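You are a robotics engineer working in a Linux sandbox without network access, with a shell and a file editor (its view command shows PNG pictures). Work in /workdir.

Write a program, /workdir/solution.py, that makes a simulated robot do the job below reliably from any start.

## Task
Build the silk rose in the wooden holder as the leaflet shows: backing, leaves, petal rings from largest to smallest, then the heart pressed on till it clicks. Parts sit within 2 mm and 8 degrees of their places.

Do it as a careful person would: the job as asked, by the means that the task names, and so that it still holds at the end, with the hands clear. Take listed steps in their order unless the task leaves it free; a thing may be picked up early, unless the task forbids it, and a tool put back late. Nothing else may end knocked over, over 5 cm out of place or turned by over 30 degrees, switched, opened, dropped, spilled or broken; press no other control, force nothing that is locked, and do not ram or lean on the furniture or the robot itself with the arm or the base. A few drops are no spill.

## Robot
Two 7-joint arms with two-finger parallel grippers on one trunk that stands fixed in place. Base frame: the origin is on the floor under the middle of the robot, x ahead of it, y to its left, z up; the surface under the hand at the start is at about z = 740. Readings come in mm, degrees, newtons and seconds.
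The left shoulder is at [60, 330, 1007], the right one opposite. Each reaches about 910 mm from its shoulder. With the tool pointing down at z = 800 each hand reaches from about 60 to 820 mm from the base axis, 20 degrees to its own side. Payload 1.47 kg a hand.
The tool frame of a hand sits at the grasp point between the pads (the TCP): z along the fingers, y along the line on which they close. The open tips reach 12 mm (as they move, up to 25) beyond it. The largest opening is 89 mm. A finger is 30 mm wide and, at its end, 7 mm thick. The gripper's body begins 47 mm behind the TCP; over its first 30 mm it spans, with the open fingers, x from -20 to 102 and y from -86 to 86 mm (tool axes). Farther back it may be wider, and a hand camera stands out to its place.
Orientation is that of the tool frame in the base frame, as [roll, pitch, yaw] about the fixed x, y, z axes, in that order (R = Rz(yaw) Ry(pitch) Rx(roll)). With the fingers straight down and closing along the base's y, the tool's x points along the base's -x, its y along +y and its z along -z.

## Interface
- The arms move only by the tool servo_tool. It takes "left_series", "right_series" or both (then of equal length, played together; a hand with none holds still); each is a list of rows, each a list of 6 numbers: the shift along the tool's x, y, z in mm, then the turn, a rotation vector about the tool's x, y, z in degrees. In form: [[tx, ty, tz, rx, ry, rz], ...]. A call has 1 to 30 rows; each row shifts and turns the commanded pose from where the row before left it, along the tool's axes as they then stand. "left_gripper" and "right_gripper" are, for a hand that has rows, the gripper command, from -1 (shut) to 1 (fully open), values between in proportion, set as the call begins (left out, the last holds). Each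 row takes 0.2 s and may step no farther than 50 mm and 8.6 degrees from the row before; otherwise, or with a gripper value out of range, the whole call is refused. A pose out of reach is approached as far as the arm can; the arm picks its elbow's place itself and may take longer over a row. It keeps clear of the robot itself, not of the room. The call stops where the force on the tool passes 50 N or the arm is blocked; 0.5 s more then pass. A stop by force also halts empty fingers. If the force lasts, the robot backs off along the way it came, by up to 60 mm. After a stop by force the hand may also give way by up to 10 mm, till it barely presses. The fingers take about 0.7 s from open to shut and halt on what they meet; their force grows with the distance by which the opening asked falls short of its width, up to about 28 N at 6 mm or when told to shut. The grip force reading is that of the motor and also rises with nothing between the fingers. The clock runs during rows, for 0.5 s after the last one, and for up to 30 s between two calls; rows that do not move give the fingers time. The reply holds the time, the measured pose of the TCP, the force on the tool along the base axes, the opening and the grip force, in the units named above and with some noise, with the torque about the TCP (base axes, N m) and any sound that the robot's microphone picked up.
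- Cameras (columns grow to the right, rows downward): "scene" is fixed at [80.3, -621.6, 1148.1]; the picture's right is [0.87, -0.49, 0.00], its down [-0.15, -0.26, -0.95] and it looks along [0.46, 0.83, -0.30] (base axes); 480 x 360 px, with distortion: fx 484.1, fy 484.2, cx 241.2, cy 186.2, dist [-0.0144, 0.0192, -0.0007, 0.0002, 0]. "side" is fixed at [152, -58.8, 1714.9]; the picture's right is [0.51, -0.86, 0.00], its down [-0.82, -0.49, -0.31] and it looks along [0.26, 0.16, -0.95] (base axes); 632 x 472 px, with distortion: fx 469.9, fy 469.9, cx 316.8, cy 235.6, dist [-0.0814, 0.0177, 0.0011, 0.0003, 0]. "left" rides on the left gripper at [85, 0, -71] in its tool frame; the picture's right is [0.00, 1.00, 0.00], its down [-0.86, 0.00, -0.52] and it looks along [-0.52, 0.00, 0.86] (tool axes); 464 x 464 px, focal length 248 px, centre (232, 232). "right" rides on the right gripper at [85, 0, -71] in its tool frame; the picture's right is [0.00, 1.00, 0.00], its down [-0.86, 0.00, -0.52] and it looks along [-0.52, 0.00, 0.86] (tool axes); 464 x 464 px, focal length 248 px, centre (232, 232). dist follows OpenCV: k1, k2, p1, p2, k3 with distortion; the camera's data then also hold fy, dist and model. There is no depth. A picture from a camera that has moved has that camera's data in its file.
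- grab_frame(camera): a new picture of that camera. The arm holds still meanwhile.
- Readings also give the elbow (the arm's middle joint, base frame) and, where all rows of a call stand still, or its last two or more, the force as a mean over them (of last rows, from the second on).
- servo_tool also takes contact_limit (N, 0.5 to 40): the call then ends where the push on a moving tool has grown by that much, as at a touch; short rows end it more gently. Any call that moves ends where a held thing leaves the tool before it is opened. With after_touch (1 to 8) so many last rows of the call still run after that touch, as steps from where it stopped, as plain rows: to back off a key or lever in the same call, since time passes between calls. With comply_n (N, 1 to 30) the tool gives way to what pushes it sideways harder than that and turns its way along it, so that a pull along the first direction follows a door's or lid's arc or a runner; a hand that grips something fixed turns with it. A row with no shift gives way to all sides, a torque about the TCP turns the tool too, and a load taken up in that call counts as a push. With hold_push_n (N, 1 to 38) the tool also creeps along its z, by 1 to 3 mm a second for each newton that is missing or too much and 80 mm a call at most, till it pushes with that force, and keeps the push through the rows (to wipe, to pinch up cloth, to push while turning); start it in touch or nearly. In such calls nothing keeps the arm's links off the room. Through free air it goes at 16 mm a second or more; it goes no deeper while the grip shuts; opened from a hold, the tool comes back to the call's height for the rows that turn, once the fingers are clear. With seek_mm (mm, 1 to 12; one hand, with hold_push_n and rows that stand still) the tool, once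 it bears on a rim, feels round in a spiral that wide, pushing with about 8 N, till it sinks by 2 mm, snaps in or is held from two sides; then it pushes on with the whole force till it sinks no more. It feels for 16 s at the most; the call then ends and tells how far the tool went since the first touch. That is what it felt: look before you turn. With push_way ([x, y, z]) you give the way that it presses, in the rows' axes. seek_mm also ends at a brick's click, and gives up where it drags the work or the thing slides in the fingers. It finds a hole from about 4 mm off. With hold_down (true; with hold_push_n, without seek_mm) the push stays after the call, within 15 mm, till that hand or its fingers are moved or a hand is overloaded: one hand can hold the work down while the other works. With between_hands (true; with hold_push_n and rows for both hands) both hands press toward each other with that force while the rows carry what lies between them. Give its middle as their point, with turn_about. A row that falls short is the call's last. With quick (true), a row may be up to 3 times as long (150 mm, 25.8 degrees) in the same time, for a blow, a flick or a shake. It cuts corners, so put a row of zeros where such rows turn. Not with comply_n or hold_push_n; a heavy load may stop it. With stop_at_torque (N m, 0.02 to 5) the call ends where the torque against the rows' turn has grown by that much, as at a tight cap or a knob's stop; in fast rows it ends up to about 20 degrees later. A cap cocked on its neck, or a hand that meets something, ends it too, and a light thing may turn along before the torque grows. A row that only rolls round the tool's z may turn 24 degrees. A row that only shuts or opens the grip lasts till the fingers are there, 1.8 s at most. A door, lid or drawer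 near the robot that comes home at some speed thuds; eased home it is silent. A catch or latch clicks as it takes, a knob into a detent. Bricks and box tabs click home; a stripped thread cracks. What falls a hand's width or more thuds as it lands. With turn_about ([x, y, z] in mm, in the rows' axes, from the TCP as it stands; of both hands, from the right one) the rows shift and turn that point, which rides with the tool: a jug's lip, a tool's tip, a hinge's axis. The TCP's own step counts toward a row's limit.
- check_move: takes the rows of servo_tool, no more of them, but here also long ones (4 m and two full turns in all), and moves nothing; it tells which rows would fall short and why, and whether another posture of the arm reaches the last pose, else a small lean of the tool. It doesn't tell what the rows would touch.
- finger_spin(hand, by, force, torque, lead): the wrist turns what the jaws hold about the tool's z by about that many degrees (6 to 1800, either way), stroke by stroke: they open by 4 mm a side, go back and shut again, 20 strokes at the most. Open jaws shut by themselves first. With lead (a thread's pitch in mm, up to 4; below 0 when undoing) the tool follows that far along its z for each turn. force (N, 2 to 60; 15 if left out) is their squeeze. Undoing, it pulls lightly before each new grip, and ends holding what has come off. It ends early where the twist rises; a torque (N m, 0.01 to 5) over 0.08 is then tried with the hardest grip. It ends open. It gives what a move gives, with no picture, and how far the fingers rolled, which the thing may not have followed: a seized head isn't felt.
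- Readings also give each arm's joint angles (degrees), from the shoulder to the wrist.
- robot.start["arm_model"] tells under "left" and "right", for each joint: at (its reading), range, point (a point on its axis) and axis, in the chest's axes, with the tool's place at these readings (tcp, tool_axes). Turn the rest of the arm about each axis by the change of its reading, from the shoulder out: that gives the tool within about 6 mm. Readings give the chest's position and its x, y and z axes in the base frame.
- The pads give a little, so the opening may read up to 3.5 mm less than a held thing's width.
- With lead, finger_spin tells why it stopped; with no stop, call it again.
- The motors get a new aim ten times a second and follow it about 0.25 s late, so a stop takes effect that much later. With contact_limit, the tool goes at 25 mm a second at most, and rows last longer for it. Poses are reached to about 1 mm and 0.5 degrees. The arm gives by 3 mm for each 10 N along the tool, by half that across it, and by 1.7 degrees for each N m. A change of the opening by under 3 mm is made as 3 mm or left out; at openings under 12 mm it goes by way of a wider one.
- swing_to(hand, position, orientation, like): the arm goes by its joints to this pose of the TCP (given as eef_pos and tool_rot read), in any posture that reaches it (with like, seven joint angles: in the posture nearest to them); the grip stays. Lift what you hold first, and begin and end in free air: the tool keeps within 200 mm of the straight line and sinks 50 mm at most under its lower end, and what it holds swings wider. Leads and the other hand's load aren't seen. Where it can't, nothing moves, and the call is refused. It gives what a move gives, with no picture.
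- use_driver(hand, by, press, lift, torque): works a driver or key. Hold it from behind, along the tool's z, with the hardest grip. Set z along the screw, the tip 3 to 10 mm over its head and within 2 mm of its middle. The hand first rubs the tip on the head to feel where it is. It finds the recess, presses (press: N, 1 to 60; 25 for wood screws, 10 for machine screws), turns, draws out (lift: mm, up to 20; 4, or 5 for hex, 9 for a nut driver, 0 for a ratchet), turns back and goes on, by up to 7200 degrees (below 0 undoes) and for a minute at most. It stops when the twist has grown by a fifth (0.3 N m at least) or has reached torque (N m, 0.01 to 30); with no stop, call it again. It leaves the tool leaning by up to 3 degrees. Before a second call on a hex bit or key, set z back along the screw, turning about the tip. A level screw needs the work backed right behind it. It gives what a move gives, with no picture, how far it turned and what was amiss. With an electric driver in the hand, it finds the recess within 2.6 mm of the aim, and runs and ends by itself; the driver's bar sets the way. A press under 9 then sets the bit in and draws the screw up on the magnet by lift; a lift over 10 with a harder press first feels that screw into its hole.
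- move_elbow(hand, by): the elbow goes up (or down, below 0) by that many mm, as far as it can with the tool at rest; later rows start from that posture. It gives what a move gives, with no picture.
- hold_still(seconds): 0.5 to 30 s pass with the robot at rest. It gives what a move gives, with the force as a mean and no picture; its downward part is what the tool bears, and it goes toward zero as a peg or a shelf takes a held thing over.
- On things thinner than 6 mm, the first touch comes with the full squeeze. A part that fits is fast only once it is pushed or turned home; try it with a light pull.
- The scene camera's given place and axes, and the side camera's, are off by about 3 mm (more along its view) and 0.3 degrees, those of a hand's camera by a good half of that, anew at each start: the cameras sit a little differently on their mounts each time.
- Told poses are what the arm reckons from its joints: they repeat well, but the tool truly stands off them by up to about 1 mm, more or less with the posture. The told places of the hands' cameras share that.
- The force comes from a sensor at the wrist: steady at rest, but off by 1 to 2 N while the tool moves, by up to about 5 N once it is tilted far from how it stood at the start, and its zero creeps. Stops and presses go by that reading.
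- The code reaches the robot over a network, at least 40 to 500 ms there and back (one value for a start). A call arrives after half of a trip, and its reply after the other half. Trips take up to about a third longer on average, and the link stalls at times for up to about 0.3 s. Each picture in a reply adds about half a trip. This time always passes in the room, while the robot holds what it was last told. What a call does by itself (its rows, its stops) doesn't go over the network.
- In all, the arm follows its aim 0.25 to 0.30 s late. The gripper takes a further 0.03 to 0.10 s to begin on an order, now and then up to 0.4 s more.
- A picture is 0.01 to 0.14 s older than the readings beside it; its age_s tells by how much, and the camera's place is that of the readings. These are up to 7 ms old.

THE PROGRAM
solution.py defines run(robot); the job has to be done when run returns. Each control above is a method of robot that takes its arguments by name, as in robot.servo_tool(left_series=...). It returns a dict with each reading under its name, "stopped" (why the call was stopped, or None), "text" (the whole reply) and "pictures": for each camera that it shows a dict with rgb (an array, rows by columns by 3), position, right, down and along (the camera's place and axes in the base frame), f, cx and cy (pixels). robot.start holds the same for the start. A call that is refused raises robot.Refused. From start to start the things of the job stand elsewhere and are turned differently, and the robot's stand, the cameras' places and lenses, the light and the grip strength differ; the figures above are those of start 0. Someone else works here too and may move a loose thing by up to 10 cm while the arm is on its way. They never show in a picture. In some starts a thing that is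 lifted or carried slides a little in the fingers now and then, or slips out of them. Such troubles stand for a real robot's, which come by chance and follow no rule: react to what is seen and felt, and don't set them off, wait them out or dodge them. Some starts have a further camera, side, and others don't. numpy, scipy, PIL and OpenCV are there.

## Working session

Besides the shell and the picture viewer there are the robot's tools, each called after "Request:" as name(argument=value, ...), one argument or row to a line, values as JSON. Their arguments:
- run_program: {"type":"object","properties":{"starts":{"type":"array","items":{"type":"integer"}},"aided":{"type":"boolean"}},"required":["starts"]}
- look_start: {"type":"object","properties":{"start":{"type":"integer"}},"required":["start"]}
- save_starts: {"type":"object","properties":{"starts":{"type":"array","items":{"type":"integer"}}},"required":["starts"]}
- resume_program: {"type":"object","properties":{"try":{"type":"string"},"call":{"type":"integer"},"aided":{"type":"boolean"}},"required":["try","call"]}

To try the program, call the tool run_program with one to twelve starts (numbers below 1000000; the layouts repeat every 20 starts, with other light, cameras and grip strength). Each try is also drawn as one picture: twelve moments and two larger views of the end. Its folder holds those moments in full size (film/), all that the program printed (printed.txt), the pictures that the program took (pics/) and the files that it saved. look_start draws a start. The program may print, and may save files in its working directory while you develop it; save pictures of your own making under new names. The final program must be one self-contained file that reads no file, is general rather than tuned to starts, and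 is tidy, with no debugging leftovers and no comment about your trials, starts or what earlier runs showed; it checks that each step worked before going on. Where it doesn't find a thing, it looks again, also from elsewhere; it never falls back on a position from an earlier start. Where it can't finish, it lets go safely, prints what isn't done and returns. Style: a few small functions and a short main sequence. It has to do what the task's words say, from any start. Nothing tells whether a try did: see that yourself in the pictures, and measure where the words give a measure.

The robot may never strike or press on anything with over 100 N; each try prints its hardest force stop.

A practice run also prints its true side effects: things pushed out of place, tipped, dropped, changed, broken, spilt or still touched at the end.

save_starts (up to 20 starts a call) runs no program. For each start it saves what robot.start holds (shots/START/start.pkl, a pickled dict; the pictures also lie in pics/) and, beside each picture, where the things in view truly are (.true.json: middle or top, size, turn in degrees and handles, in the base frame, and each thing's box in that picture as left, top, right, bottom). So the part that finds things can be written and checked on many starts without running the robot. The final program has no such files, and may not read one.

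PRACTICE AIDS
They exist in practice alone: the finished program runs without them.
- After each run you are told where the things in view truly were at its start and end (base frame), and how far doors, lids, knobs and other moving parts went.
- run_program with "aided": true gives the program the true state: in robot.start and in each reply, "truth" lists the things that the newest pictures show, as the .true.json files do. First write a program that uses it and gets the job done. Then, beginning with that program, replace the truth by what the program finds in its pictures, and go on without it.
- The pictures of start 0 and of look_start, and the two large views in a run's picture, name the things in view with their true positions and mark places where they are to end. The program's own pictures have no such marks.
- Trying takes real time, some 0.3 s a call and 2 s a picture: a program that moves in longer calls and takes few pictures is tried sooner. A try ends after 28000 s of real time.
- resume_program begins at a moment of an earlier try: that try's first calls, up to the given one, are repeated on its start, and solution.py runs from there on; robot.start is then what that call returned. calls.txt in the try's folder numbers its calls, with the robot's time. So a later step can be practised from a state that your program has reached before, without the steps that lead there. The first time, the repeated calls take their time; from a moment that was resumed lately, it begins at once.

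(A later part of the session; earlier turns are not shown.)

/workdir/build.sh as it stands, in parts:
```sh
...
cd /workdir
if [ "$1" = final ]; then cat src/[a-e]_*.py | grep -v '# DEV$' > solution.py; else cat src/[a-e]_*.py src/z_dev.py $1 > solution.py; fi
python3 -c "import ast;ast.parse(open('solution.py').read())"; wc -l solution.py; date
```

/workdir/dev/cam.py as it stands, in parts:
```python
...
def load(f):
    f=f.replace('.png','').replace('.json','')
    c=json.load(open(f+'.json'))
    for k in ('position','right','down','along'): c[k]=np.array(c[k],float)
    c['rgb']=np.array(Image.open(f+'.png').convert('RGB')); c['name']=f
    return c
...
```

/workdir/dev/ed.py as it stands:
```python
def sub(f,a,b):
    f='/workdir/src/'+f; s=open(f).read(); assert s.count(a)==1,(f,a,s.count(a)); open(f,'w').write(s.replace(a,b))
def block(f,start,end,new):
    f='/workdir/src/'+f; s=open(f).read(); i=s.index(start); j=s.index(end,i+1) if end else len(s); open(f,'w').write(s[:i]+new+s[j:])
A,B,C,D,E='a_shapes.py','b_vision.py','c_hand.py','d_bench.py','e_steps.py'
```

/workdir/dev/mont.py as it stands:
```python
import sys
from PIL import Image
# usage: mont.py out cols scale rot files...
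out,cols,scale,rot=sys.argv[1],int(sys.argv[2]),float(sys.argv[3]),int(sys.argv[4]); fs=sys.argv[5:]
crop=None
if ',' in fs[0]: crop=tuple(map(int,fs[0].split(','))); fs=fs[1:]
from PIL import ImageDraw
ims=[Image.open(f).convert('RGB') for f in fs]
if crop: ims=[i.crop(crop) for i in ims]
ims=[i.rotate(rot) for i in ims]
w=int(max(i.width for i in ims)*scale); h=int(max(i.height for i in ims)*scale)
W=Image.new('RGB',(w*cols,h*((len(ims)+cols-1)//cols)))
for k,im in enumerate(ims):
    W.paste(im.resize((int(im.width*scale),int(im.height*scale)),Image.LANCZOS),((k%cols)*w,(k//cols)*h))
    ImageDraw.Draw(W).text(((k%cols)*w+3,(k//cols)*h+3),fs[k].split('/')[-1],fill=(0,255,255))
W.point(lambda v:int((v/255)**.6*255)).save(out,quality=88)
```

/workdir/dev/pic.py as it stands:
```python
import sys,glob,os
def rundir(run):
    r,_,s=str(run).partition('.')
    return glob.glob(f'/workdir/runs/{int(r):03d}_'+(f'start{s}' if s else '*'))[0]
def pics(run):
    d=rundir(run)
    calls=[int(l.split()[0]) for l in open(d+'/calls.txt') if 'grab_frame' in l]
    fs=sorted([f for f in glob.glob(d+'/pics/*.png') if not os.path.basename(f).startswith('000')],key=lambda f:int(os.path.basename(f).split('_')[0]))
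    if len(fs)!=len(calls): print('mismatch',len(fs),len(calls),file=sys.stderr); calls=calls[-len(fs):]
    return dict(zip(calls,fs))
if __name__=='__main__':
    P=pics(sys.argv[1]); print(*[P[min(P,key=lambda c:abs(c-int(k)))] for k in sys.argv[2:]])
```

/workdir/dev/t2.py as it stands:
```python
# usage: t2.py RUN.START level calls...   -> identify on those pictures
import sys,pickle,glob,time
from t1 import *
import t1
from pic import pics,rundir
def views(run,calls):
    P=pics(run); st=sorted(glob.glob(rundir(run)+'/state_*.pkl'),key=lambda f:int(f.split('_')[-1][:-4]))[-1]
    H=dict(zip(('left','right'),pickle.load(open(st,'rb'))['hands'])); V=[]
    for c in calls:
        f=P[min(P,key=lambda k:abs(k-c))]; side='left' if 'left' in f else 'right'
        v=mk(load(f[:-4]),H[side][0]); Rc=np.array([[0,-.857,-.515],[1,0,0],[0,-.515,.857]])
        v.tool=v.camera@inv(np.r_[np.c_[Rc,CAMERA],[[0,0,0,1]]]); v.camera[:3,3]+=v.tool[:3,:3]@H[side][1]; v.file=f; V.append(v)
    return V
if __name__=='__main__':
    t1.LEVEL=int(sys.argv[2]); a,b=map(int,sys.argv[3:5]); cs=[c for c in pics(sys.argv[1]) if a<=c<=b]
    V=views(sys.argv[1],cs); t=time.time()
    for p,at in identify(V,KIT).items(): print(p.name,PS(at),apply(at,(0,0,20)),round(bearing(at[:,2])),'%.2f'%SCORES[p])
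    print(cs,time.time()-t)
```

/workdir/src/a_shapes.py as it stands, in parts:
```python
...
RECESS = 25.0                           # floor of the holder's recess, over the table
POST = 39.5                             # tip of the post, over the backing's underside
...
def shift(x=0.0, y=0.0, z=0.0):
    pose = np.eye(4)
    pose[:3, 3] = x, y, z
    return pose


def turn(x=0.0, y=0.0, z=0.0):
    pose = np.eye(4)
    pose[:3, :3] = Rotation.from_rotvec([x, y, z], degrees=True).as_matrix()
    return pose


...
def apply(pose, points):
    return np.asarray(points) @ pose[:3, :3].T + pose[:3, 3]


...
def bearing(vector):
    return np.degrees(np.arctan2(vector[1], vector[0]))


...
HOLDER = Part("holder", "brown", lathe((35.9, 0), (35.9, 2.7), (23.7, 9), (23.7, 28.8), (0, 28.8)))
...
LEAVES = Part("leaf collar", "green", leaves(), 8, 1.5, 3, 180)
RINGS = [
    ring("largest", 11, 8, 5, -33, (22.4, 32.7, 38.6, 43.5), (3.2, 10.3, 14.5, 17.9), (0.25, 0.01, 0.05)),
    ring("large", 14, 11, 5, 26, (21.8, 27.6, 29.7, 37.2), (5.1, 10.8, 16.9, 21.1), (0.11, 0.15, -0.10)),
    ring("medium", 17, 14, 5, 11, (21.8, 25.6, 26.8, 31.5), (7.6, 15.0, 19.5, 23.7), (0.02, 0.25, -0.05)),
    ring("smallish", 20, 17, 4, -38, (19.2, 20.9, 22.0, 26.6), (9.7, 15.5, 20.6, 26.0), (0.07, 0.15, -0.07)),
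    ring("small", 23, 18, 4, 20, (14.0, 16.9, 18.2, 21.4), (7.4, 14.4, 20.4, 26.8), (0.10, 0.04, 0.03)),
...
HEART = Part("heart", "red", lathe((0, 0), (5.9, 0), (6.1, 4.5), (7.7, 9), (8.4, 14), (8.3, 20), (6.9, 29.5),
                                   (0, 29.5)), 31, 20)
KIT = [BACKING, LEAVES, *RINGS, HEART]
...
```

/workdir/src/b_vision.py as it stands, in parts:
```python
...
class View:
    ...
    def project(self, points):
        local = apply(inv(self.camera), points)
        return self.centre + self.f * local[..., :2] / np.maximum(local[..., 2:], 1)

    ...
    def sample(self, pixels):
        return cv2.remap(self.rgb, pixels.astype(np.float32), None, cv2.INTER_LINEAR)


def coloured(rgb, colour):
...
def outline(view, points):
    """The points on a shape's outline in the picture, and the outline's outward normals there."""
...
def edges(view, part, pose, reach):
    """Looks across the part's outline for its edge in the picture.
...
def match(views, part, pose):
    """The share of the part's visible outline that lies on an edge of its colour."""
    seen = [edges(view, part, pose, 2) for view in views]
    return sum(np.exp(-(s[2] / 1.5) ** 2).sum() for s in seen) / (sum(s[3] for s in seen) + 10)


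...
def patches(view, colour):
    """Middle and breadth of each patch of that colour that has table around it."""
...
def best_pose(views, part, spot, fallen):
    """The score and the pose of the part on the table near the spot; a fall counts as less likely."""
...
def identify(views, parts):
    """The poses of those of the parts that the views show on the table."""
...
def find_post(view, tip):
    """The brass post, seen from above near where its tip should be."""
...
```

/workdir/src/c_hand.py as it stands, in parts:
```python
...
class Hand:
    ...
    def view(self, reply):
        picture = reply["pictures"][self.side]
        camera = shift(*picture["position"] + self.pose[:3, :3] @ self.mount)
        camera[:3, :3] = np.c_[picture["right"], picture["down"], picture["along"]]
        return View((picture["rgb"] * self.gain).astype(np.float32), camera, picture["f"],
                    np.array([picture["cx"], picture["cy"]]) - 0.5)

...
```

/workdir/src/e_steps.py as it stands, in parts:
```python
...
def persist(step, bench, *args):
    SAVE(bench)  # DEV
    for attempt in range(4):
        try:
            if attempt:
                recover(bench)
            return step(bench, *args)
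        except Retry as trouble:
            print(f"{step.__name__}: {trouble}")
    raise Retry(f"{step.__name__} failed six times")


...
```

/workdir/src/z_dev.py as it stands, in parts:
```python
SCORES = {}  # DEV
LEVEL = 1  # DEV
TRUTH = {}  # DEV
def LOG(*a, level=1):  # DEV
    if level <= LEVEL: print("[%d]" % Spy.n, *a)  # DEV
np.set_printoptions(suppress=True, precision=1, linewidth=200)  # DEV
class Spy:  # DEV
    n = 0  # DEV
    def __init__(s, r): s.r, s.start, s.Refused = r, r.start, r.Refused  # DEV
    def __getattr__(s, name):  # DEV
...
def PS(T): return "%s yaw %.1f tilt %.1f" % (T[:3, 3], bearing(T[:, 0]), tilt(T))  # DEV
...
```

```bash
cd /workdir/dev && python3 - <<'X'
from ed import *
sub('z_dev.py','print("[%d]" % Spy.n, *a)','print("[%d]" % Spy.n, *a, file=OUT, flush=True)')
sub('z_dev.py','TRUTH = {}  # DEV','TRUTH = {}  # DEV\nimport sys; OUT = sys.stdout  # DEV')
sub('z_dev.py','s.r, s.start, s.Refused = r, r.start, r.Refused','s.r, s.start, s.Refused = r, r.start, r.Refused; globals()["OUT"] = open("log.txt", "w")')
sub(E,'''            print(f"{step.__name__}: {trouble}")
''','''            print(f"{step.__name__}: {trouble}")
            LOG("RETRY", step.__name__, trouble)  # DEV
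''')
import pickle
for i in range(20):
    s=pickle.load(open(f'../shots/{i}/start.pkl','rb'))
    print(i,[round(x) for x in s['left_eef_pos']],[round(x) for x in s['left_joint angles']],[round(x) for x in s['right_eef_pos']],[round(x) for x in s['right_joint angles']])
print([j['range'] for j in s['arm_model']['right']['joints']] if 'joints' in s['arm_model']['right'] else s['arm_model']['right'])
X
cd ..; grep -h "right_joint\|left_joint" runs/012_start2/calls.txt | head -3; head -5 runs/012_start2/calls.txt | cut -c1-300; grep -h -B1 -A1 "left the tool'\|left the tool;" runs/012_start{2,5,6,7,8,9}/printed.txt | grep -v short| cut -c1-150; grep -H "^mount\|^clear" runs/012_start{2,5,6,7,8,9}/printed.txt | cut -c1-150; python3 dev/mont.py v/a.jpg 4 0.8 0 $(python3 dev/pic.py 12.10 107 109) $(python3 dev/pic.py 12.8 342 401 406) $(python3 dev/pic.py 12.11 3 84 89)
```

```text
0 [452, 279, 1013] [75, -32, -55, 124, -26, 76, -150] [434, -161, 1068] [85, -23, -50, 114, -18, 82, -140]
1 [457, 75, 986] [24, 0, 8, 114, 0, 66, -147] [371, -277, 1090] [62, -42, -34, 124, -22, 92, -146]
2 [443, 135, 1046] [49, -10, -20, 114, -4, 76, -150] [470, -259, 1026] [90, -36, -63, 118, -32, 81, -143]
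3 [489, 256, 1002] [79, -18, -62, 119, -17, 71, -156] [427, -180, 1059] [83, -27, -49, 118, -20, 82, -139]
4 [463, 14, 1076] [28, 7, 12, 91, -2, 82, -141] [452, -454, 1040] [-70, -20, 45, 118, 14, 76, 150]
5 [378, 267, 1095] [63, -39, -35, 122, -21, 91, -146] [443, -135, 1020] [54, -10, -25, 118, -5, 71, -149]
6 [429, 173, 1072] [39, -16, -14, 115, -4, 80, -154] [425, -184, 1055] [83, -28, -49, 119, -21, 81, -139]
7 [422, 191, 1067] [38, -18, -15, 118, -5, 79, -154] [404, -223, 1095] [79, -36, -44, 117, -24, 91, -139]
8 [413, 207, 1095] [69, -27, -38, 115, -16, 87, -145] [454, -92, 1026] [26, -4, 5, 111, 0, 72, -149]
9 [378, 104, 1063] [44, -17, -7, 119, -2, 78, -142] [414, -205, 1040] [80, -33, -48, 124, -24, 81, -138]
10 [381, 91, 1095] [50, -15, -11, 112, -3, 84, -141] [403, -228, 1052] [77, -37, -45, 125, -26, 84, -139]
11 [418, 199, 1076] [38, -20, -15, 118, -5, 81, -155] [557, -276, 993] [113, -36, -89, 105, -37, 79, -147]
12 [390, -40, 1060] [44, 3, 4, 98, 0, 79, -131] [413, -480, 1037] [-74, -26, 42, 124, 18, 77, 141]
13 [390, -42, 1095] [44, 4, 4, 91, 0, 85, -131] [378, -382, 1070] [-58, -39, 34, 127, 21, 87, 148]
14 [456, 192, 984] [82, -20, -57, 124, -18, 68, -146] [550, -326, 1006] [104, -33, -86, 106, -34, 79, -154]
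15 [461, 52, 1013] [27, 2, 8, 107, 0, 71, -145] [440, -432, 1055] [-68, -24, 43, 119, 17, 80, 150]
16 [396, 239, 1050] [82, -44, -47, 126, -30, 88, -135] [455, -83, 1045] [27, -3, 5, 107, 0, 76, -148]
17 [416, 204, 1087] [38, -20, -15, 117, -5, 83, -156] [430, -170, 1034] [82, -24, -50, 120, -19, 77, -140]
18 [440, 143, 1025] [40, -11, -13, 119, -2, 72, -152] [417, -200, 1060] [81, -32, -47, 120, -23, 83, -139]
19 [463, -10, 1082] [29, 10, 13, 86, -2, 84, -138] [421, -377, 1047] [-57, -31, 39, 125, 19, 80, 155]
{'at': [-57.23, -30.89, 39.24, 125.14, 19.1, 80.02, 154.56], 'range': [[-175.0, 175.0], [-116.0, 118.0], [-175.0, 175.0], [-3.0, 181.0], [-175.0, 175.0], [-95.0, 178.0], [-175.0, 175.0]], 'point': [[60.0, -330.0, 0.0], [60.0, -330.0, 0.0], [-21.4, -203.5, 251.5], [25.4, -214.9, 272.3], [352.1, -343.0, 286.6], [352.1, -343.0, 286.6], [420.9, -376.2, 190.0]], 'axis': [[0.0, 0.0, 1.0], [0.8409, 0.5412, 0.0], [-0.2778, 0.4316, 0.8582], [0.3575, 0.8756, -0.3247], [0.889, -0.4256, -0.1689], [0.4314, 0.9021, -0.0023], [0.0031, -0.0041, -1.0]], 'slides': [False, False, False, False, False, False, False], 'tcp': [421.4, -376.8, 40.2], 'tool_axes': [[-1.0, 0.0021, -0.0031], [0.0022, 1.0, -0.0041], [0.0031, -0.0041, -1.0]]}
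1 4.3 s servo_tool
2 6.2 s move_elbow
3 10.9 s servo_tool
4 11.5 s grab_frame
5 15.4 s servo_tool
[203]   grip right head -163 room 27 width 62.1 62.4
[205]    ! ['stopped in row 10 (right hand): the held thing left the tool; the commanded pose is now the measured one']
mount: the right hand did not arrive: stopped in row 10 (right hand): the held thing left the tool; the commanded pose is now the measured one
[220] survey missing [] low 0.71
--
[365]   grip left head 43 room 13 width 17.8 19.6
[367]    ! ['stopped in row 13 (left hand): the held thing left the tool; the commanded pose is now the measured one']
mount: the left hand did not arrive: stopped in row 13 (left hand): the held thing left the tool; the commanded pose is now the measured one
[381] survey missing [] low 0.82
runs/012_start2/printed.txt:mount: the large petal ring has moved
runs/012_start5/printed.txt:mount: the backing has moved
runs/012_start7/printed.txt:clear_away: the heart has moved
runs/012_start8/printed.txt:mount: the large petal ring has moved
runs/012_start8/printed.txt:mount: the right hand did not arrive: stopped in row 10 (right hand): the held thing left the tool; the commanded pose is 
runs/012_start8/printed.txt:mount: the heart has moved
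runs/012_start8/printed.txt:mount: the left hand did not arrive: stopped in row 13 (left hand): the held thing left the tool; the commanded pose is no
runs/012_start8/printed.txt:mount: the heart has moved
runs/012_start8/printed.txt:mount: the heart has moved
runs/012_start9/printed.txt:mount: the largest petal ring has moved
```

View /workdir/v/a.jpg

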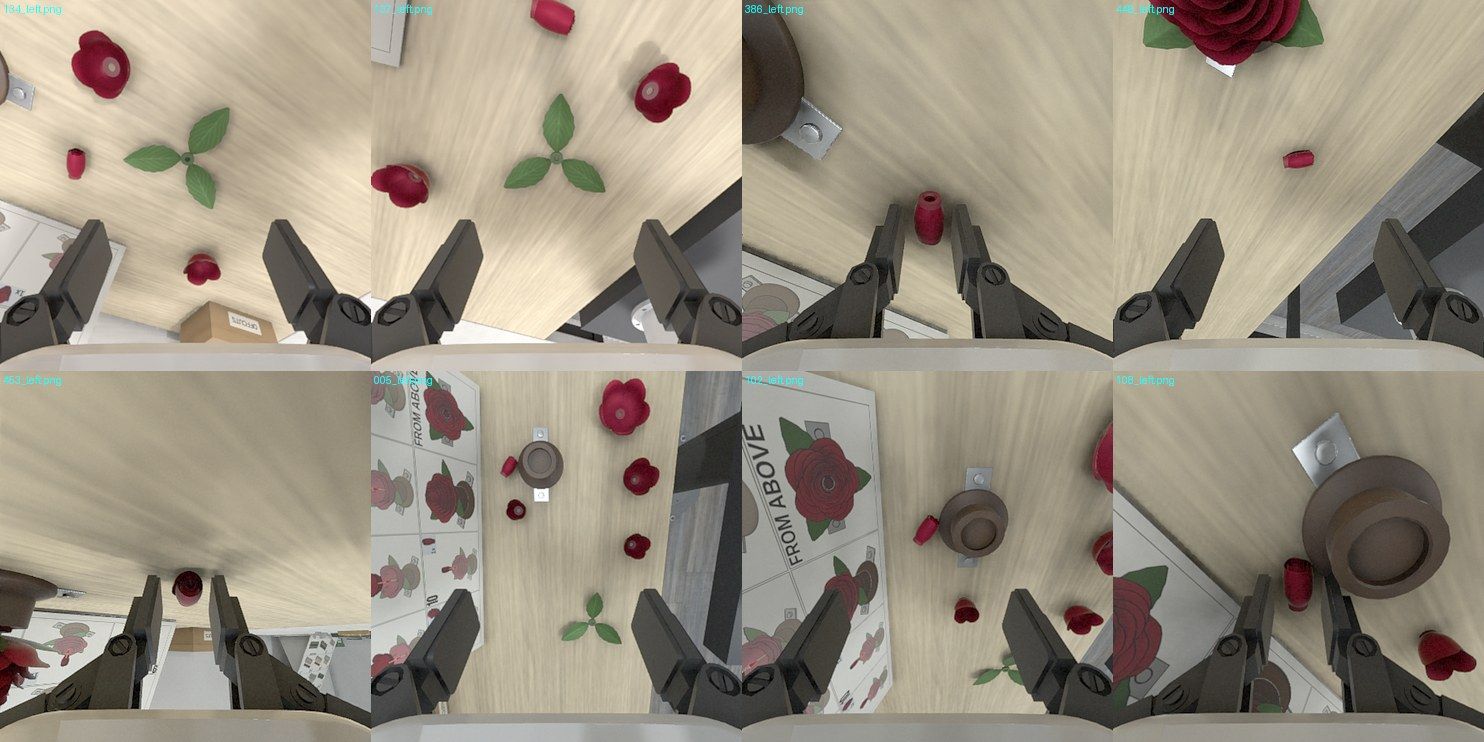

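```bash
cd /workdir/dev && export OMP_NUM_THREADS=1; cat > ov.py <<'E'
from t2 import *
from PIL import Image
def overlay(v,part,pose,reach=2,S=4,half=None):
    pts,nr=outline(v,apply(pose,part.points)); px=v.project(pts); c=px.mean(0).round().astype(int); half=half or int(abs(px-c).max()+12)
    S=max(1,int(460/(2*half)))
    im=np.pad((np.clip(v.rgb,0,255)/255)**.7*255,((half,half),(half,half),(0,0)))[c[1]:c[1]+2*half,c[0]:c[0]+2*half].astype(np.uint8)
    im=cv2.resize(im,None,fx=S,fy=S,interpolation=cv2.INTER_NEAREST)
    to=lambda p:tuple(((p-c+half+.5)*S).astype(int).tolist())
    for p in px: cv2.circle(im,to(p),1,(0,0,255),-1)
    P,N,G,_=edges(v,part,pose,reach)
    for p in v.project(P)+N*G[:,None]: cv2.circle(im,to(p),1,(0,255,0),-1)
    return cv2.resize(im,(460,460))
def show(ims,cols=3):
    while len(ims)%cols: ims.append(ims[0]*0)
    Image.fromarray(np.vstack([np.hstack(ims[i:i+cols]) for i in range(0,len(ims),cols)])).save('/workdir/v/a.jpg',quality=90)
E
python3 - <<'E'
from ov import *
V=views('12.10',[107,109])
for v in V: print([(s.round(),round(b)) for s,b in patches(v,'green')])
t1.LEVEL=2; print(identify(V,[LEAVES]).keys()); t1.LEVEL=1
ims=[]
for run,cs,last in (('12.8',[335,337],342),('12.8',[399,401],406),('12.11',[82,84],89)):
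    V=views(run,cs); F=identify(V,[HEART]); print(PS(F[HEART]),SCORES[HEART],[v.file[-14:] for v in V])
    ims+=[overlay(v,HEART,F[HEART]) for v in V+views(run,[last])]
show(ims)
V=views('12.11',[c for c in pics('12.11') if c<=11])
for v in V: print('brown',[(s.round(),round(b)) for s,b in patches(v,'brown')]); print('red',[(s[:2].round(),round(b)) for s,b in patches(v,'red')], v.gain)
E
head -3 ../runs/012_start11/printed.txt
```

```text
[(array([392., 154., 752.]), 97)]
[(array([401., 151., 752.]), 97)]
[0] guess False leaf collar 0.37 [397.5 156.4 739.5] yaw 56.7 tilt 0.3
[0] guess True leaf collar 0.08 [394.7 153.9 750.9] yaw 59.9 tilt 160.2
dict_keys([])
[502.5 209.2 748.9] yaw -137.6 tilt 90.1 0.8973807135772138 ['s/378_left.png', 's/380_left.png']
[430.9 199.4 749. ] yaw -166.3 tilt 90.0 0.7416009089091771 ['s/446_left.png', 's/448_left.png']
[574.  115.6 748.5] yaw 148.1 tilt 90.0 0.7566767319150226 ['s/100_left.png', 's/102_left.png']
brown [(array([745.,  -4., 752.]), 23), (array([516., 101., 752.]), 66), (array([763., 136., 752.]), 42), (array([733., 282., 752.]), 13)]
red [(array([393.,  22.]), 72), (array([564., 102.]), 18), (array([361., 118.]), 52), (array([558., 167.]), 31), (array([359., 227.]), 41)] [1.1 1.  0.9]
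brown [(array([660., 343., 752.]), 31)]
red [] [1.1 1.  0.9]
brown [(array([747., 200., 752.]), 31), (array([550., 161., 752.]), 11), (array([515.,  99., 752.]), 67)]
red [(array([356., 217.]), 6), (array([372., 214.]), 6), (array([556., 176.]), 29), (array([361., 127.]), 53), (array([564., 104.]), 17), (array([393.,  29.]), 72), (array([478., -94.]), 31), (array([ 516., -210.]), 82), (array([ 382., -216.]), 61)] [1.1 1.  0.9]
brown []
red [(array([ 479., -102.]), 32), (array([ 516., -207.]), 82), (array([ 382., -208.]), 62)] [1.1 1.  0.9]
[11] survey missing ['holder', 'smallish petal ring', 'smallest petal ring', 'heart'] low 0.55
[21] survey missing ['holder', 'heart'] low 0.54
[31] survey missing ['heart'] low 0.52
```

View /workdir/v/a.jpg

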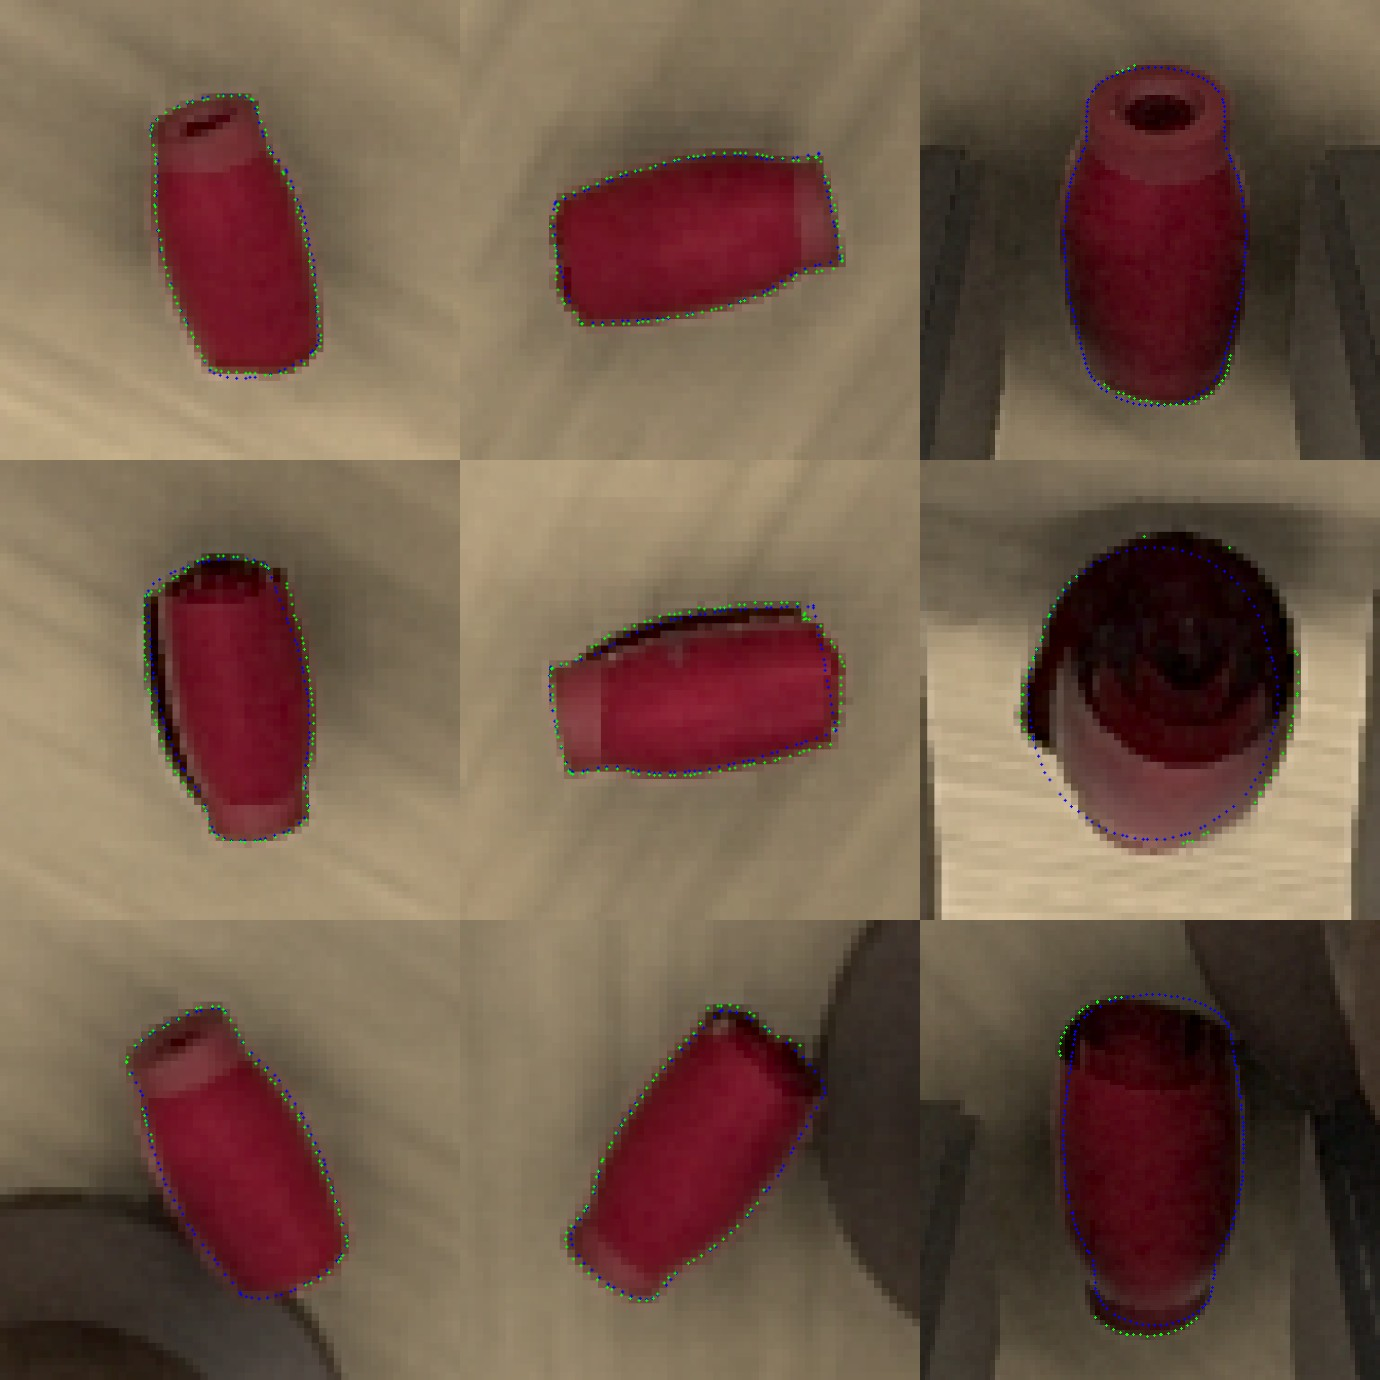

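```bash
cd /workdir/dev && export OMP_NUM_THREADS=1; python3 - <<'E'
from ov import *
V=views('12.10',[107,109]); ims=[]
s,p=best_pose(V,LEAVES,np.array([395,154,752.]),False)
ims+=[overlay(v,LEAVES,p) for v in V]
for v in V:
    c=v.sample(v.project(apply(p,LEAVES.points[::50]))[None])[0]; print('leaf',np.percentile(c,[10,50,90],axis=0).tolist(),coloured(c,'green').mean(),v.gain)
V=views('12.11',[c for c in pics('12.11') if c<=11])
for part,spot in ((HOLDER,(516,100,752.)),(RINGS[3],(361,122,752.))):
    s,p=best_pose(V,part,np.array(spot),False); print(s,PS(p))
    ims+=[overlay(v,part,p) for v in (V[0],V[2])]
show(ims)
E
cd ..; for s in 2 5 7 8 9; do grep -B3 -A4 -m1 "has moved" runs/012_start$s/printed.txt | grep -v "survey\|holder\|^ \[" | cut -c1-140; done
```

```text
leaf [[33.4514518737793, 45.362020874023436, 19.901653671264647], [39.56616973876953, 53.315364837646484, 24.288545608520508], [53.13319473266601, 68.75924682617188, 32.71272430419922]] 0.9132075471698113 [0.8 0.7 0.7]
leaf [[32.922760009765625, 44.826900482177734, 19.445646667480467], [37.4599609375, 51.20841598510742, 22.912078857421875], [49.735791015625, 59.944750976562496, 30.066190338134763]] 0.8943396226415095 [0.8 0.7 0.7]
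0.7778368654773008 [516.   99.5 741.2] yaw -1.0 tilt 0.0
0.8451962046807237 [366.9 121.4 740.8] yaw 93.7 tilt 0.1
[104]     after [([517.0, 52.0, 786.0], -163.0, 0, [776.0, 795.0])]
[110] large petal ring [558.9 178.4 740.1] yaw 32.4 tilt 0.6 0.88 moved 2 [([558.0, 177.0, 752.0], -11.0, 0, [740.0, 763.0])]
[113]   there? 25 [ 0.7 -0.3 -0. ] 0.01
mount: the large petal ring has moved
[127] large petal ring [504.5 158.2 740.3] yaw 29.2 tilt 0.4 0.82 moved 1 [([504.0, 157.0, 752.0], -14.0, 0, [740.0, 763.0])]
[62]   laid [357.7  10.1 739.1] yaw 7.3 tilt 0.7 head 53 -0.9
[68] backing [470.7 499.8 739.8] yaw 1.0 tilt 0.0 0.88 moved 2 [([470.0, 500.0, 760.0], -134.0, 0, [740.0, 779.0])]
[72]   there? 25 [0. 0. 0.] 0.00
mount: the backing has moved
[32] clear away heart 0
[38] heart [472.3  70.3 748.6] yaw -153.2 tilt 90.0 0.79 moved 2 [([473.0, 86.0, 750.0], 168.0, 92, [737.0, 763.0])]
[41]   there? 25 [0. 0. 0.] 0.00
clear_away: the heart has moved
[59] backing [339.8 187.7 740.3] yaw 0.1 tilt 0.0 0.88 moved 2 [([339.0, 187.0, 760.0], -158.0, 0, [740.0, 779.0])]
[142]     after [([517.0, 100.0, 786.0], 54.0, 0, [776.0, 795.0])]
[147] large petal ring [525.2 319.  740.1] yaw 12.5 tilt 0.3 0.91 moved 1 [([523.0, 319.0, 752.0], -104.0, 0, [740.0, 763.0])]
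[150]   there? 25 [0. 0. 0.] 0.00
mount: the large petal ring has moved
[167] large petal ring [487.  277.4 740.1] yaw 11.8 tilt 0.2 0.91 moved 1 [([485.0, 278.0, 752.0], -104.0, 0, [740.0, 763.0])]
[96]     after [([476.0, 37.0, 780.0], 30.0, 0, [773.0, 788.0])]
[101] largest petal ring [ 647.5 -255.3  738.7] yaw -21.9 tilt 0.3 0.79 moved 2 [([646.0, -256.0, 750.0], -80.0, 0, [740.0, 759.0])]
[104]   there? 25 [ 0. -0. -0.] 0.00
mount: the largest petal ring has moved
[119] largest petal ring [ 596.7 -222.5  739. ] yaw 51.4 tilt 0.5 0.81 moved 1 [([595.0, -223.0, 750.0], -79.0, 0, [740.0, 759.0])]
```

View /workdir/v/a.jpg

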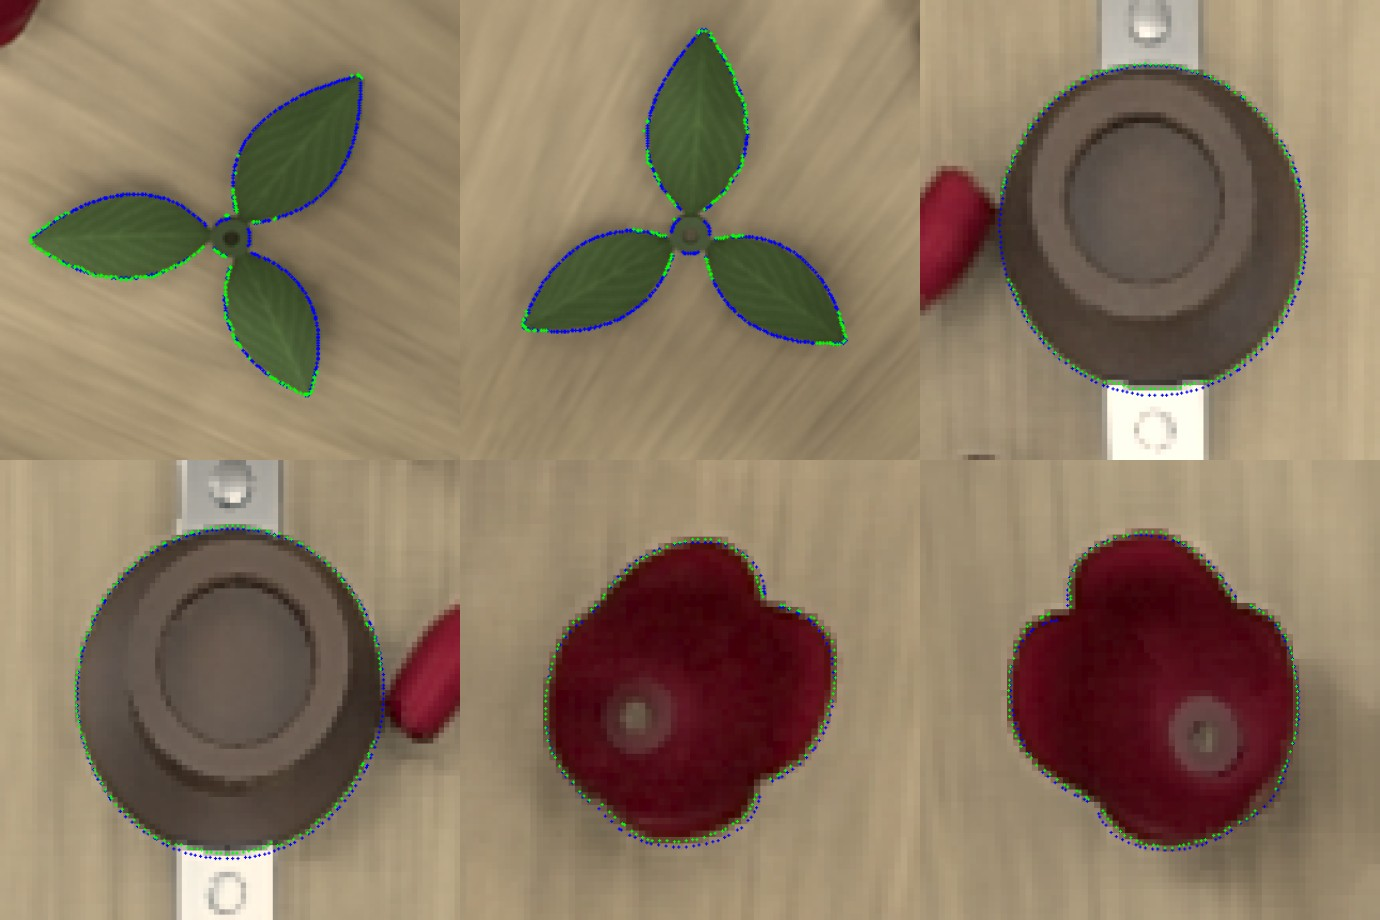

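```bash
cd /workdir/dev && export OMP_NUM_THREADS=1; cat > yaw.py <<'E'
import sys,re,glob,os
names=['leaf collar','largest petal ring','large petal ring','medium petal ring','smallish petal ring','small petal ring','smallest petal ring']
per=dict(zip(names,[120,72,72,72,90,90,120]))
for d in sys.argv[1:]:
    f=d+'/log.txt' if os.path.exists(d+'/log.txt') else d+'/printed.txt'
    cur=None; R={}; hy=''
    for l in open(f):
        m=re.match(r'\[\d+\] ([a-z ]+) \[',l)
        if m and m[1] in names+['heart','backing']: cur=m[1]
        if 'cal right' in l: hy=re.search(r'yaw (\S+)',l)[1]
        m=re.search(r'\[\(\[.*?\], (\S+), (\d+),',l)
        if m and cur in per:
            e=round((float(m[1])+90+per[cur]/2)%per[cur]-per[cur]/2)
            if re.match(r'\[\d+\]     \[',l): R[cur]=[e]
            if 'after' in l and cur in R: R[cur].append(e)
    print(os.path.basename(d),'holder',hy,' '.join('%s:%s'%(k[:8].split()[0],'>'.join(map(str,v))) for k,v in R.items()))
E
python3 yaw.py ../runs/008* ../runs/009_start{0,1,3} ../runs/012_start{2,5,6,7,8,9}
cd ..; for x in "009_start0 282 285" "009_start2 41 44" "012_start8 202 205" "012_start8 364 367"; do set -- $x; sed -n "$2,$3p" runs/$1/calls.txt | tr '\n' ' '; echo; done; sed -n '236,246p' runs/012_start2/calls.txt | tr '\n' ' '; grep -B2 -A3 "^\[205\]" runs/012_start8/printed.txt | cut -c1-150; grep "medium" runs/012_start8/printed.txt | cut -c1-150; sed -n 1,16p runs/012_start2/printed.txt | cut -c1-120
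```

```text
008_start0 holder 0.0 leaf:0>0 largest:-2>-1 large:0>0 medium:1>1 smallish:3>7 small:-1>-1 smallest:1>2
009_start0 holder 0.0 leaf:1>1 largest:-1>-2 large:1>0 medium:1>3 smallish:4>7 small:0>-1 smallest:2>1
009_start1 holder 0.0 leaf:0>0 largest:-1>-1 large:1>1 medium:0>1 smallish:3>-1 small:1>1 smallest:0>1
009_start3 holder 2.0 leaf:2>2 largest:1>2 large:1>2 medium:2>3 smallish:0>2 small:4>3 smallest:4>3
012_start2 holder 0.0 leaf:0>0 largest:-1>-1 large:0>0 medium:-1>-1 smallish:3>0 small:1>1 smallest:1>0
012_start5 holder 0.0 leaf:0>0 largest:-1>-1 large:1>1 medium:1>1 smallish:-1>1 small:3>3 smallest:1>0
012_start6 holder -3.0 leaf:-3>-3 largest:-5>-4 large:-4>-3 medium:-3>-2 smallish:-4>-2 small:-4>-4 smallest:-1>-21
012_start7 holder 0.0 leaf:0>0 largest:-1>-1 large:-1>0 medium:0>1 smallish:3>5 small:2>1 smallest:1>0
012_start8 holder 0.0 leaf:0>1 largest:0>0 large:0>-1 medium:-1>0 smallish:2>2 small:2>1 smallest:2>1
012_start9 holder 0.0 leaf:0>0 largest:-2>-2 large:1>0 medium:0>1 smallish:0>1 small:1>1 smallest:3>2
282 513.2 s grab_frame 283 515.2 s servo_tool 284 516.6 s servo_tool 285 521.2 s servo_tool 
41 119.7 s grab_frame 42 122.2 s servo_tool 43 123.9 s servo_tool 44 126.2 s servo_tool 
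202 378.7 s grab_frame 203 380.8 s servo_tool 204 382.2 s servo_tool 205 384.8 s servo_tool 
364 657.4 s grab_frame 365 659.4 s servo_tool 366 660.8 s servo_tool 367 664.2 s servo_tool 
236 525.1 s servo_tool 237 526.8 s servo_tool 238 530.5 s servo_tool 239 531.0 s grab_frame 240 533.1 s servo_tool 241 534.4 s servo_tool 242 535.7 s servo_tool 243 537.0 s servo_tool 244 539.9 s servo_tool 245 540.4 s grab_frame 246 541.9 s servo_tool [202]   there? 0 [ 0.2 -0.3  0.1] 0.56
[203]   grip right head -163 room 27 width 62.1 62.4
[205]    ! ['stopped in row 10 (right hand): the held thing left the tool; the commanded pose is now the measured one']
[205] short [90.1  1.7 -0.8] [ -0.2   0.2 -45.3] [533.9  16.1 868. ] -79.17139637890367 [54.6, 14.2, -22.8, 117.7, 7.1, 49.8, -27.7]
mount: the right hand did not arrive: stopped in row 10 (right hand): the held thing left the tool; the commanded pose is now the measured one
[220] survey missing [] low 0.71
[220] holder [517.9  99.6 740. ] yaw 0.0 tilt 0.0 leaflet [[ 640.   -78.4  740. ]
[195] medium petal ring [ 436.2 -117.4  740. ] yaw -1.0 tilt 0.3 0.91 moved 0 [([436.0, -117.0, 753.0], -103.0, 0, [740.0, 766.0])]
[224] medium petal ring [ 430.6 -101.   739.5] yaw 35.3 tilt 0.1 0.90 moved 1 [([430.0, -100.0, 753.0], -66.0, 0, [740.0, 766.0])]
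[11] survey missing [] low 0.71
[11] holder [518.6  49.4 740. ] yaw 0.0 tilt 0.0 leaflet [[ 650.2 -164.6  740. ]
 [ 799.4  259.4 1001. ]] 380
[20] cal left [-2.   0.6  1.6] [516.9  51.  740. ] yaw 0.0 tilt 0.0 0.78
[30] cal right [ 0.8 -0.6  2.8] [517.9  50.2 740. ] yaw 0.0 tilt 0.0 0.91
[36] backing [336.5 118.1 740.4] yaw -4.5 tilt 0.0 0.89 moved 1 [([337.0, 117.0, 760.0], -171.0, 0, [740.0, 779.0])]
[39]   there? 25 [ 0.4 -0.4  0.1] 0.86
[41]   there? 0 [ 0.3 -0.4  0.1] 0.65
[42]   grip left head 115 room 71 width 5.4 4.7
[45]   held [ 0.2 -0.  -0.2] yaw 0.2 tilt 0.4 0.70 4.7 [477.2 124.9 823. ] yaw 0.4 tilt 0.7 [([477.0, 124.0, 843.0], -16
[45]   aim [-1.1  0.8]
[48]   lowered [-0.2 -0.2  0.4] entry 3 [0.6, 0.2, 1.2]
[49]     [([516.0, 51.0, 785.0], -166.0, 0, [765.0, 805.0])]
[54]     after [([516.0, 51.0, 785.0], -166.0, 0, [765.0, 805.0])]
[58] leaf collar [428.  345.6 739.6] yaw 50.5 tilt 0.3 0.73 moved 1 [([433.0, 331.0, 747.0], 21.0, 0, [740.0, 755.0])]
[61]   there? 25 [-0.1 -0.2  0.2] 0.68
```

```bash
cd /workdir/dev && export OMP_NUM_THREADS=1; cat > t3.py <<'E'
from ov import *
import re
def afters(run):
    d=rundir(run); f=d+'/log.txt' if glob.glob(d+'/log.txt') else d+'/printed.txt'
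    cs=[(int(m[1]),float(m[2])) for l in open(f) for m in [re.match(r'\[(\d+)\]     after \[\(\[.*?\], (\S+),',l)] if m]
    st=pickle.load(open(sorted(glob.glob(d+'/state_*.pkl'),key=lambda f:int(f.split('_')[-1][:-4]))[-1],'rb'))
    return views(run,[c for c,_ in cs]),[y for _,y in cs],st['holder']
if __name__=='__main__':
    ims=[]
    for run in ('12.2','12.6','12.9'):
        V,Y,H=afters(run)
        for k in (0,1,3,5,7,8):
            v=V[k]; c=v.project(apply(H,(0,0,60))).round().astype(int)
            ims.append(cv2.resize(((np.clip(v.rgb,0,255)/255)**.55*255).astype(np.uint8)[max(c[1]-80,0):c[1]+80,c[0]-80:c[0]+80],(256,256)))
    show(ims,6)
E
python3 t3.py
```

```text
(no output)
```

View /workdir/v/a.jpg

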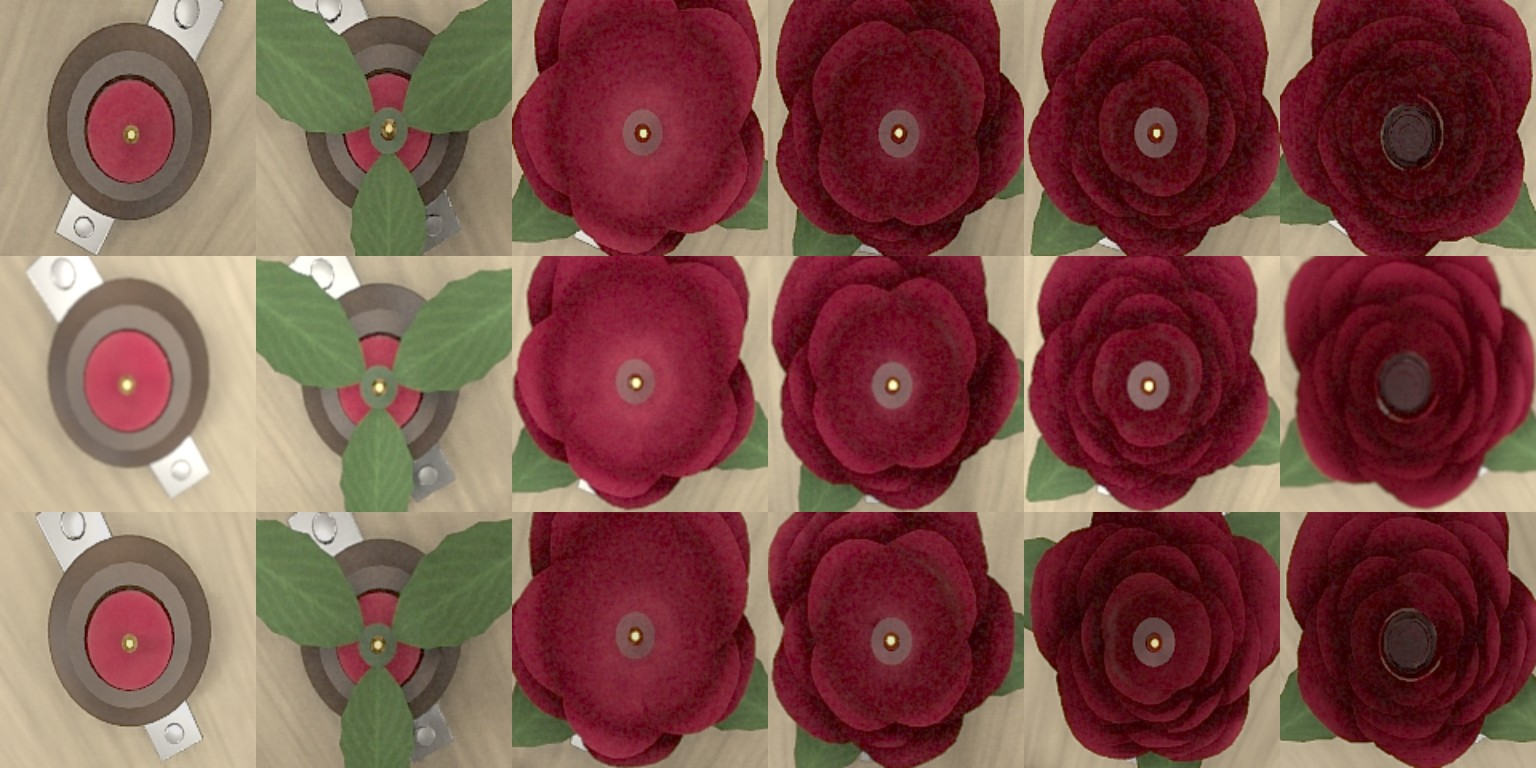

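```bash
cd /workdir/dev && export OMP_NUM_THREADS=1; cat > t4.py <<'E'
from t3 import *
t1.LEVEL=0
def rim(view,part,seat):
    points,normals=outline(view,apply(seat,part.points))
    if not len(points): return 0,0
    local=apply(inv(seat),points)
    best=(-1,0)
    offs=np.stack(np.meshgrid(range(-3,4),range(-3,4)),-1).reshape(-1,1,2)
    for a in range(-180//part.fold,180//part.fold,1):
        pose=seat@turn(z=a)
        i,o=[view.sample(view.project(apply(pose,local*(1+k/part.radius,1+k/part.radius,1)))+offs)[...,0] for k in (-1,1)]
        s=np.clip(((i-o)/(i+o+10)),-.2,.2).mean(1).max()
        best=max(best,(s,a))
    return best
for run in ('12.2','12.5','12.6','12.7','12.8','12.9'):
    V,Y,H=afters(run); out=[]
    for k,p in enumerate(KIT[:8]):
        if k<3: continue
        r=[]
        for v in (V[k],V[k-1]):
            seat=H@shift(z=RECESS+p.seat)@turn(z=p.phase); seat[:2,3]=find_post(v,apply(H,(0,0,RECESS+POST)))[:2]
            r.append(rim(v,p,seat))
        per=360/p.fold; e=(Y[k]+90-bearing(H[:,0])+per/2)%per-per/2
        out.append('%.3f/%.3f %+d(%+d)'%(r[0][0],r[1][0],r[0][1],e))
    print(run,' | '.join(out))
E
python3 t4.py
```

```text
12.2 0.100/-0.005 +1(+0) | 0.173/0.007 +0(-1) | 0.196/-0.029 +0(+0) | 0.188/-0.012 +1(+1) | 0.199/-0.018 +3(+0)
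12.5 0.087/-0.004 +5(+1) | 0.184/-0.005 +2(+1) | 0.183/-0.029 +0(+1) | 0.194/-0.009 +4(+3) | 0.188/-0.034 +1(+0)
12.6 0.091/-0.001 +2(+0) | 0.179/0.003 +2(+1) | 0.191/-0.025 +0(+1) | 0.198/-0.008 -1(-1) | 0.197/-0.023 -16(-18)
12.7 0.089/-0.006 +2(+0) | 0.175/0.010 +2(+1) | 0.174/-0.027 +6(+5) | 0.198/-0.002 +2(+1) | 0.197/-0.016 +1(+0)
12.8 0.075/-0.005 +1(-1) | 0.180/0.003 +1(+0) | 0.190/-0.025 +1(+2) | 0.194/-0.014 +1(+1) | 0.197/-0.014 +3(+1)
12.9 0.091/0.001 +3(+0) | 0.173/0.004 +1(+1) | 0.187/-0.023 +1(+1) | 0.199/-0.010 +1(+1) | 0.200/-0.020 +5(+2)
```

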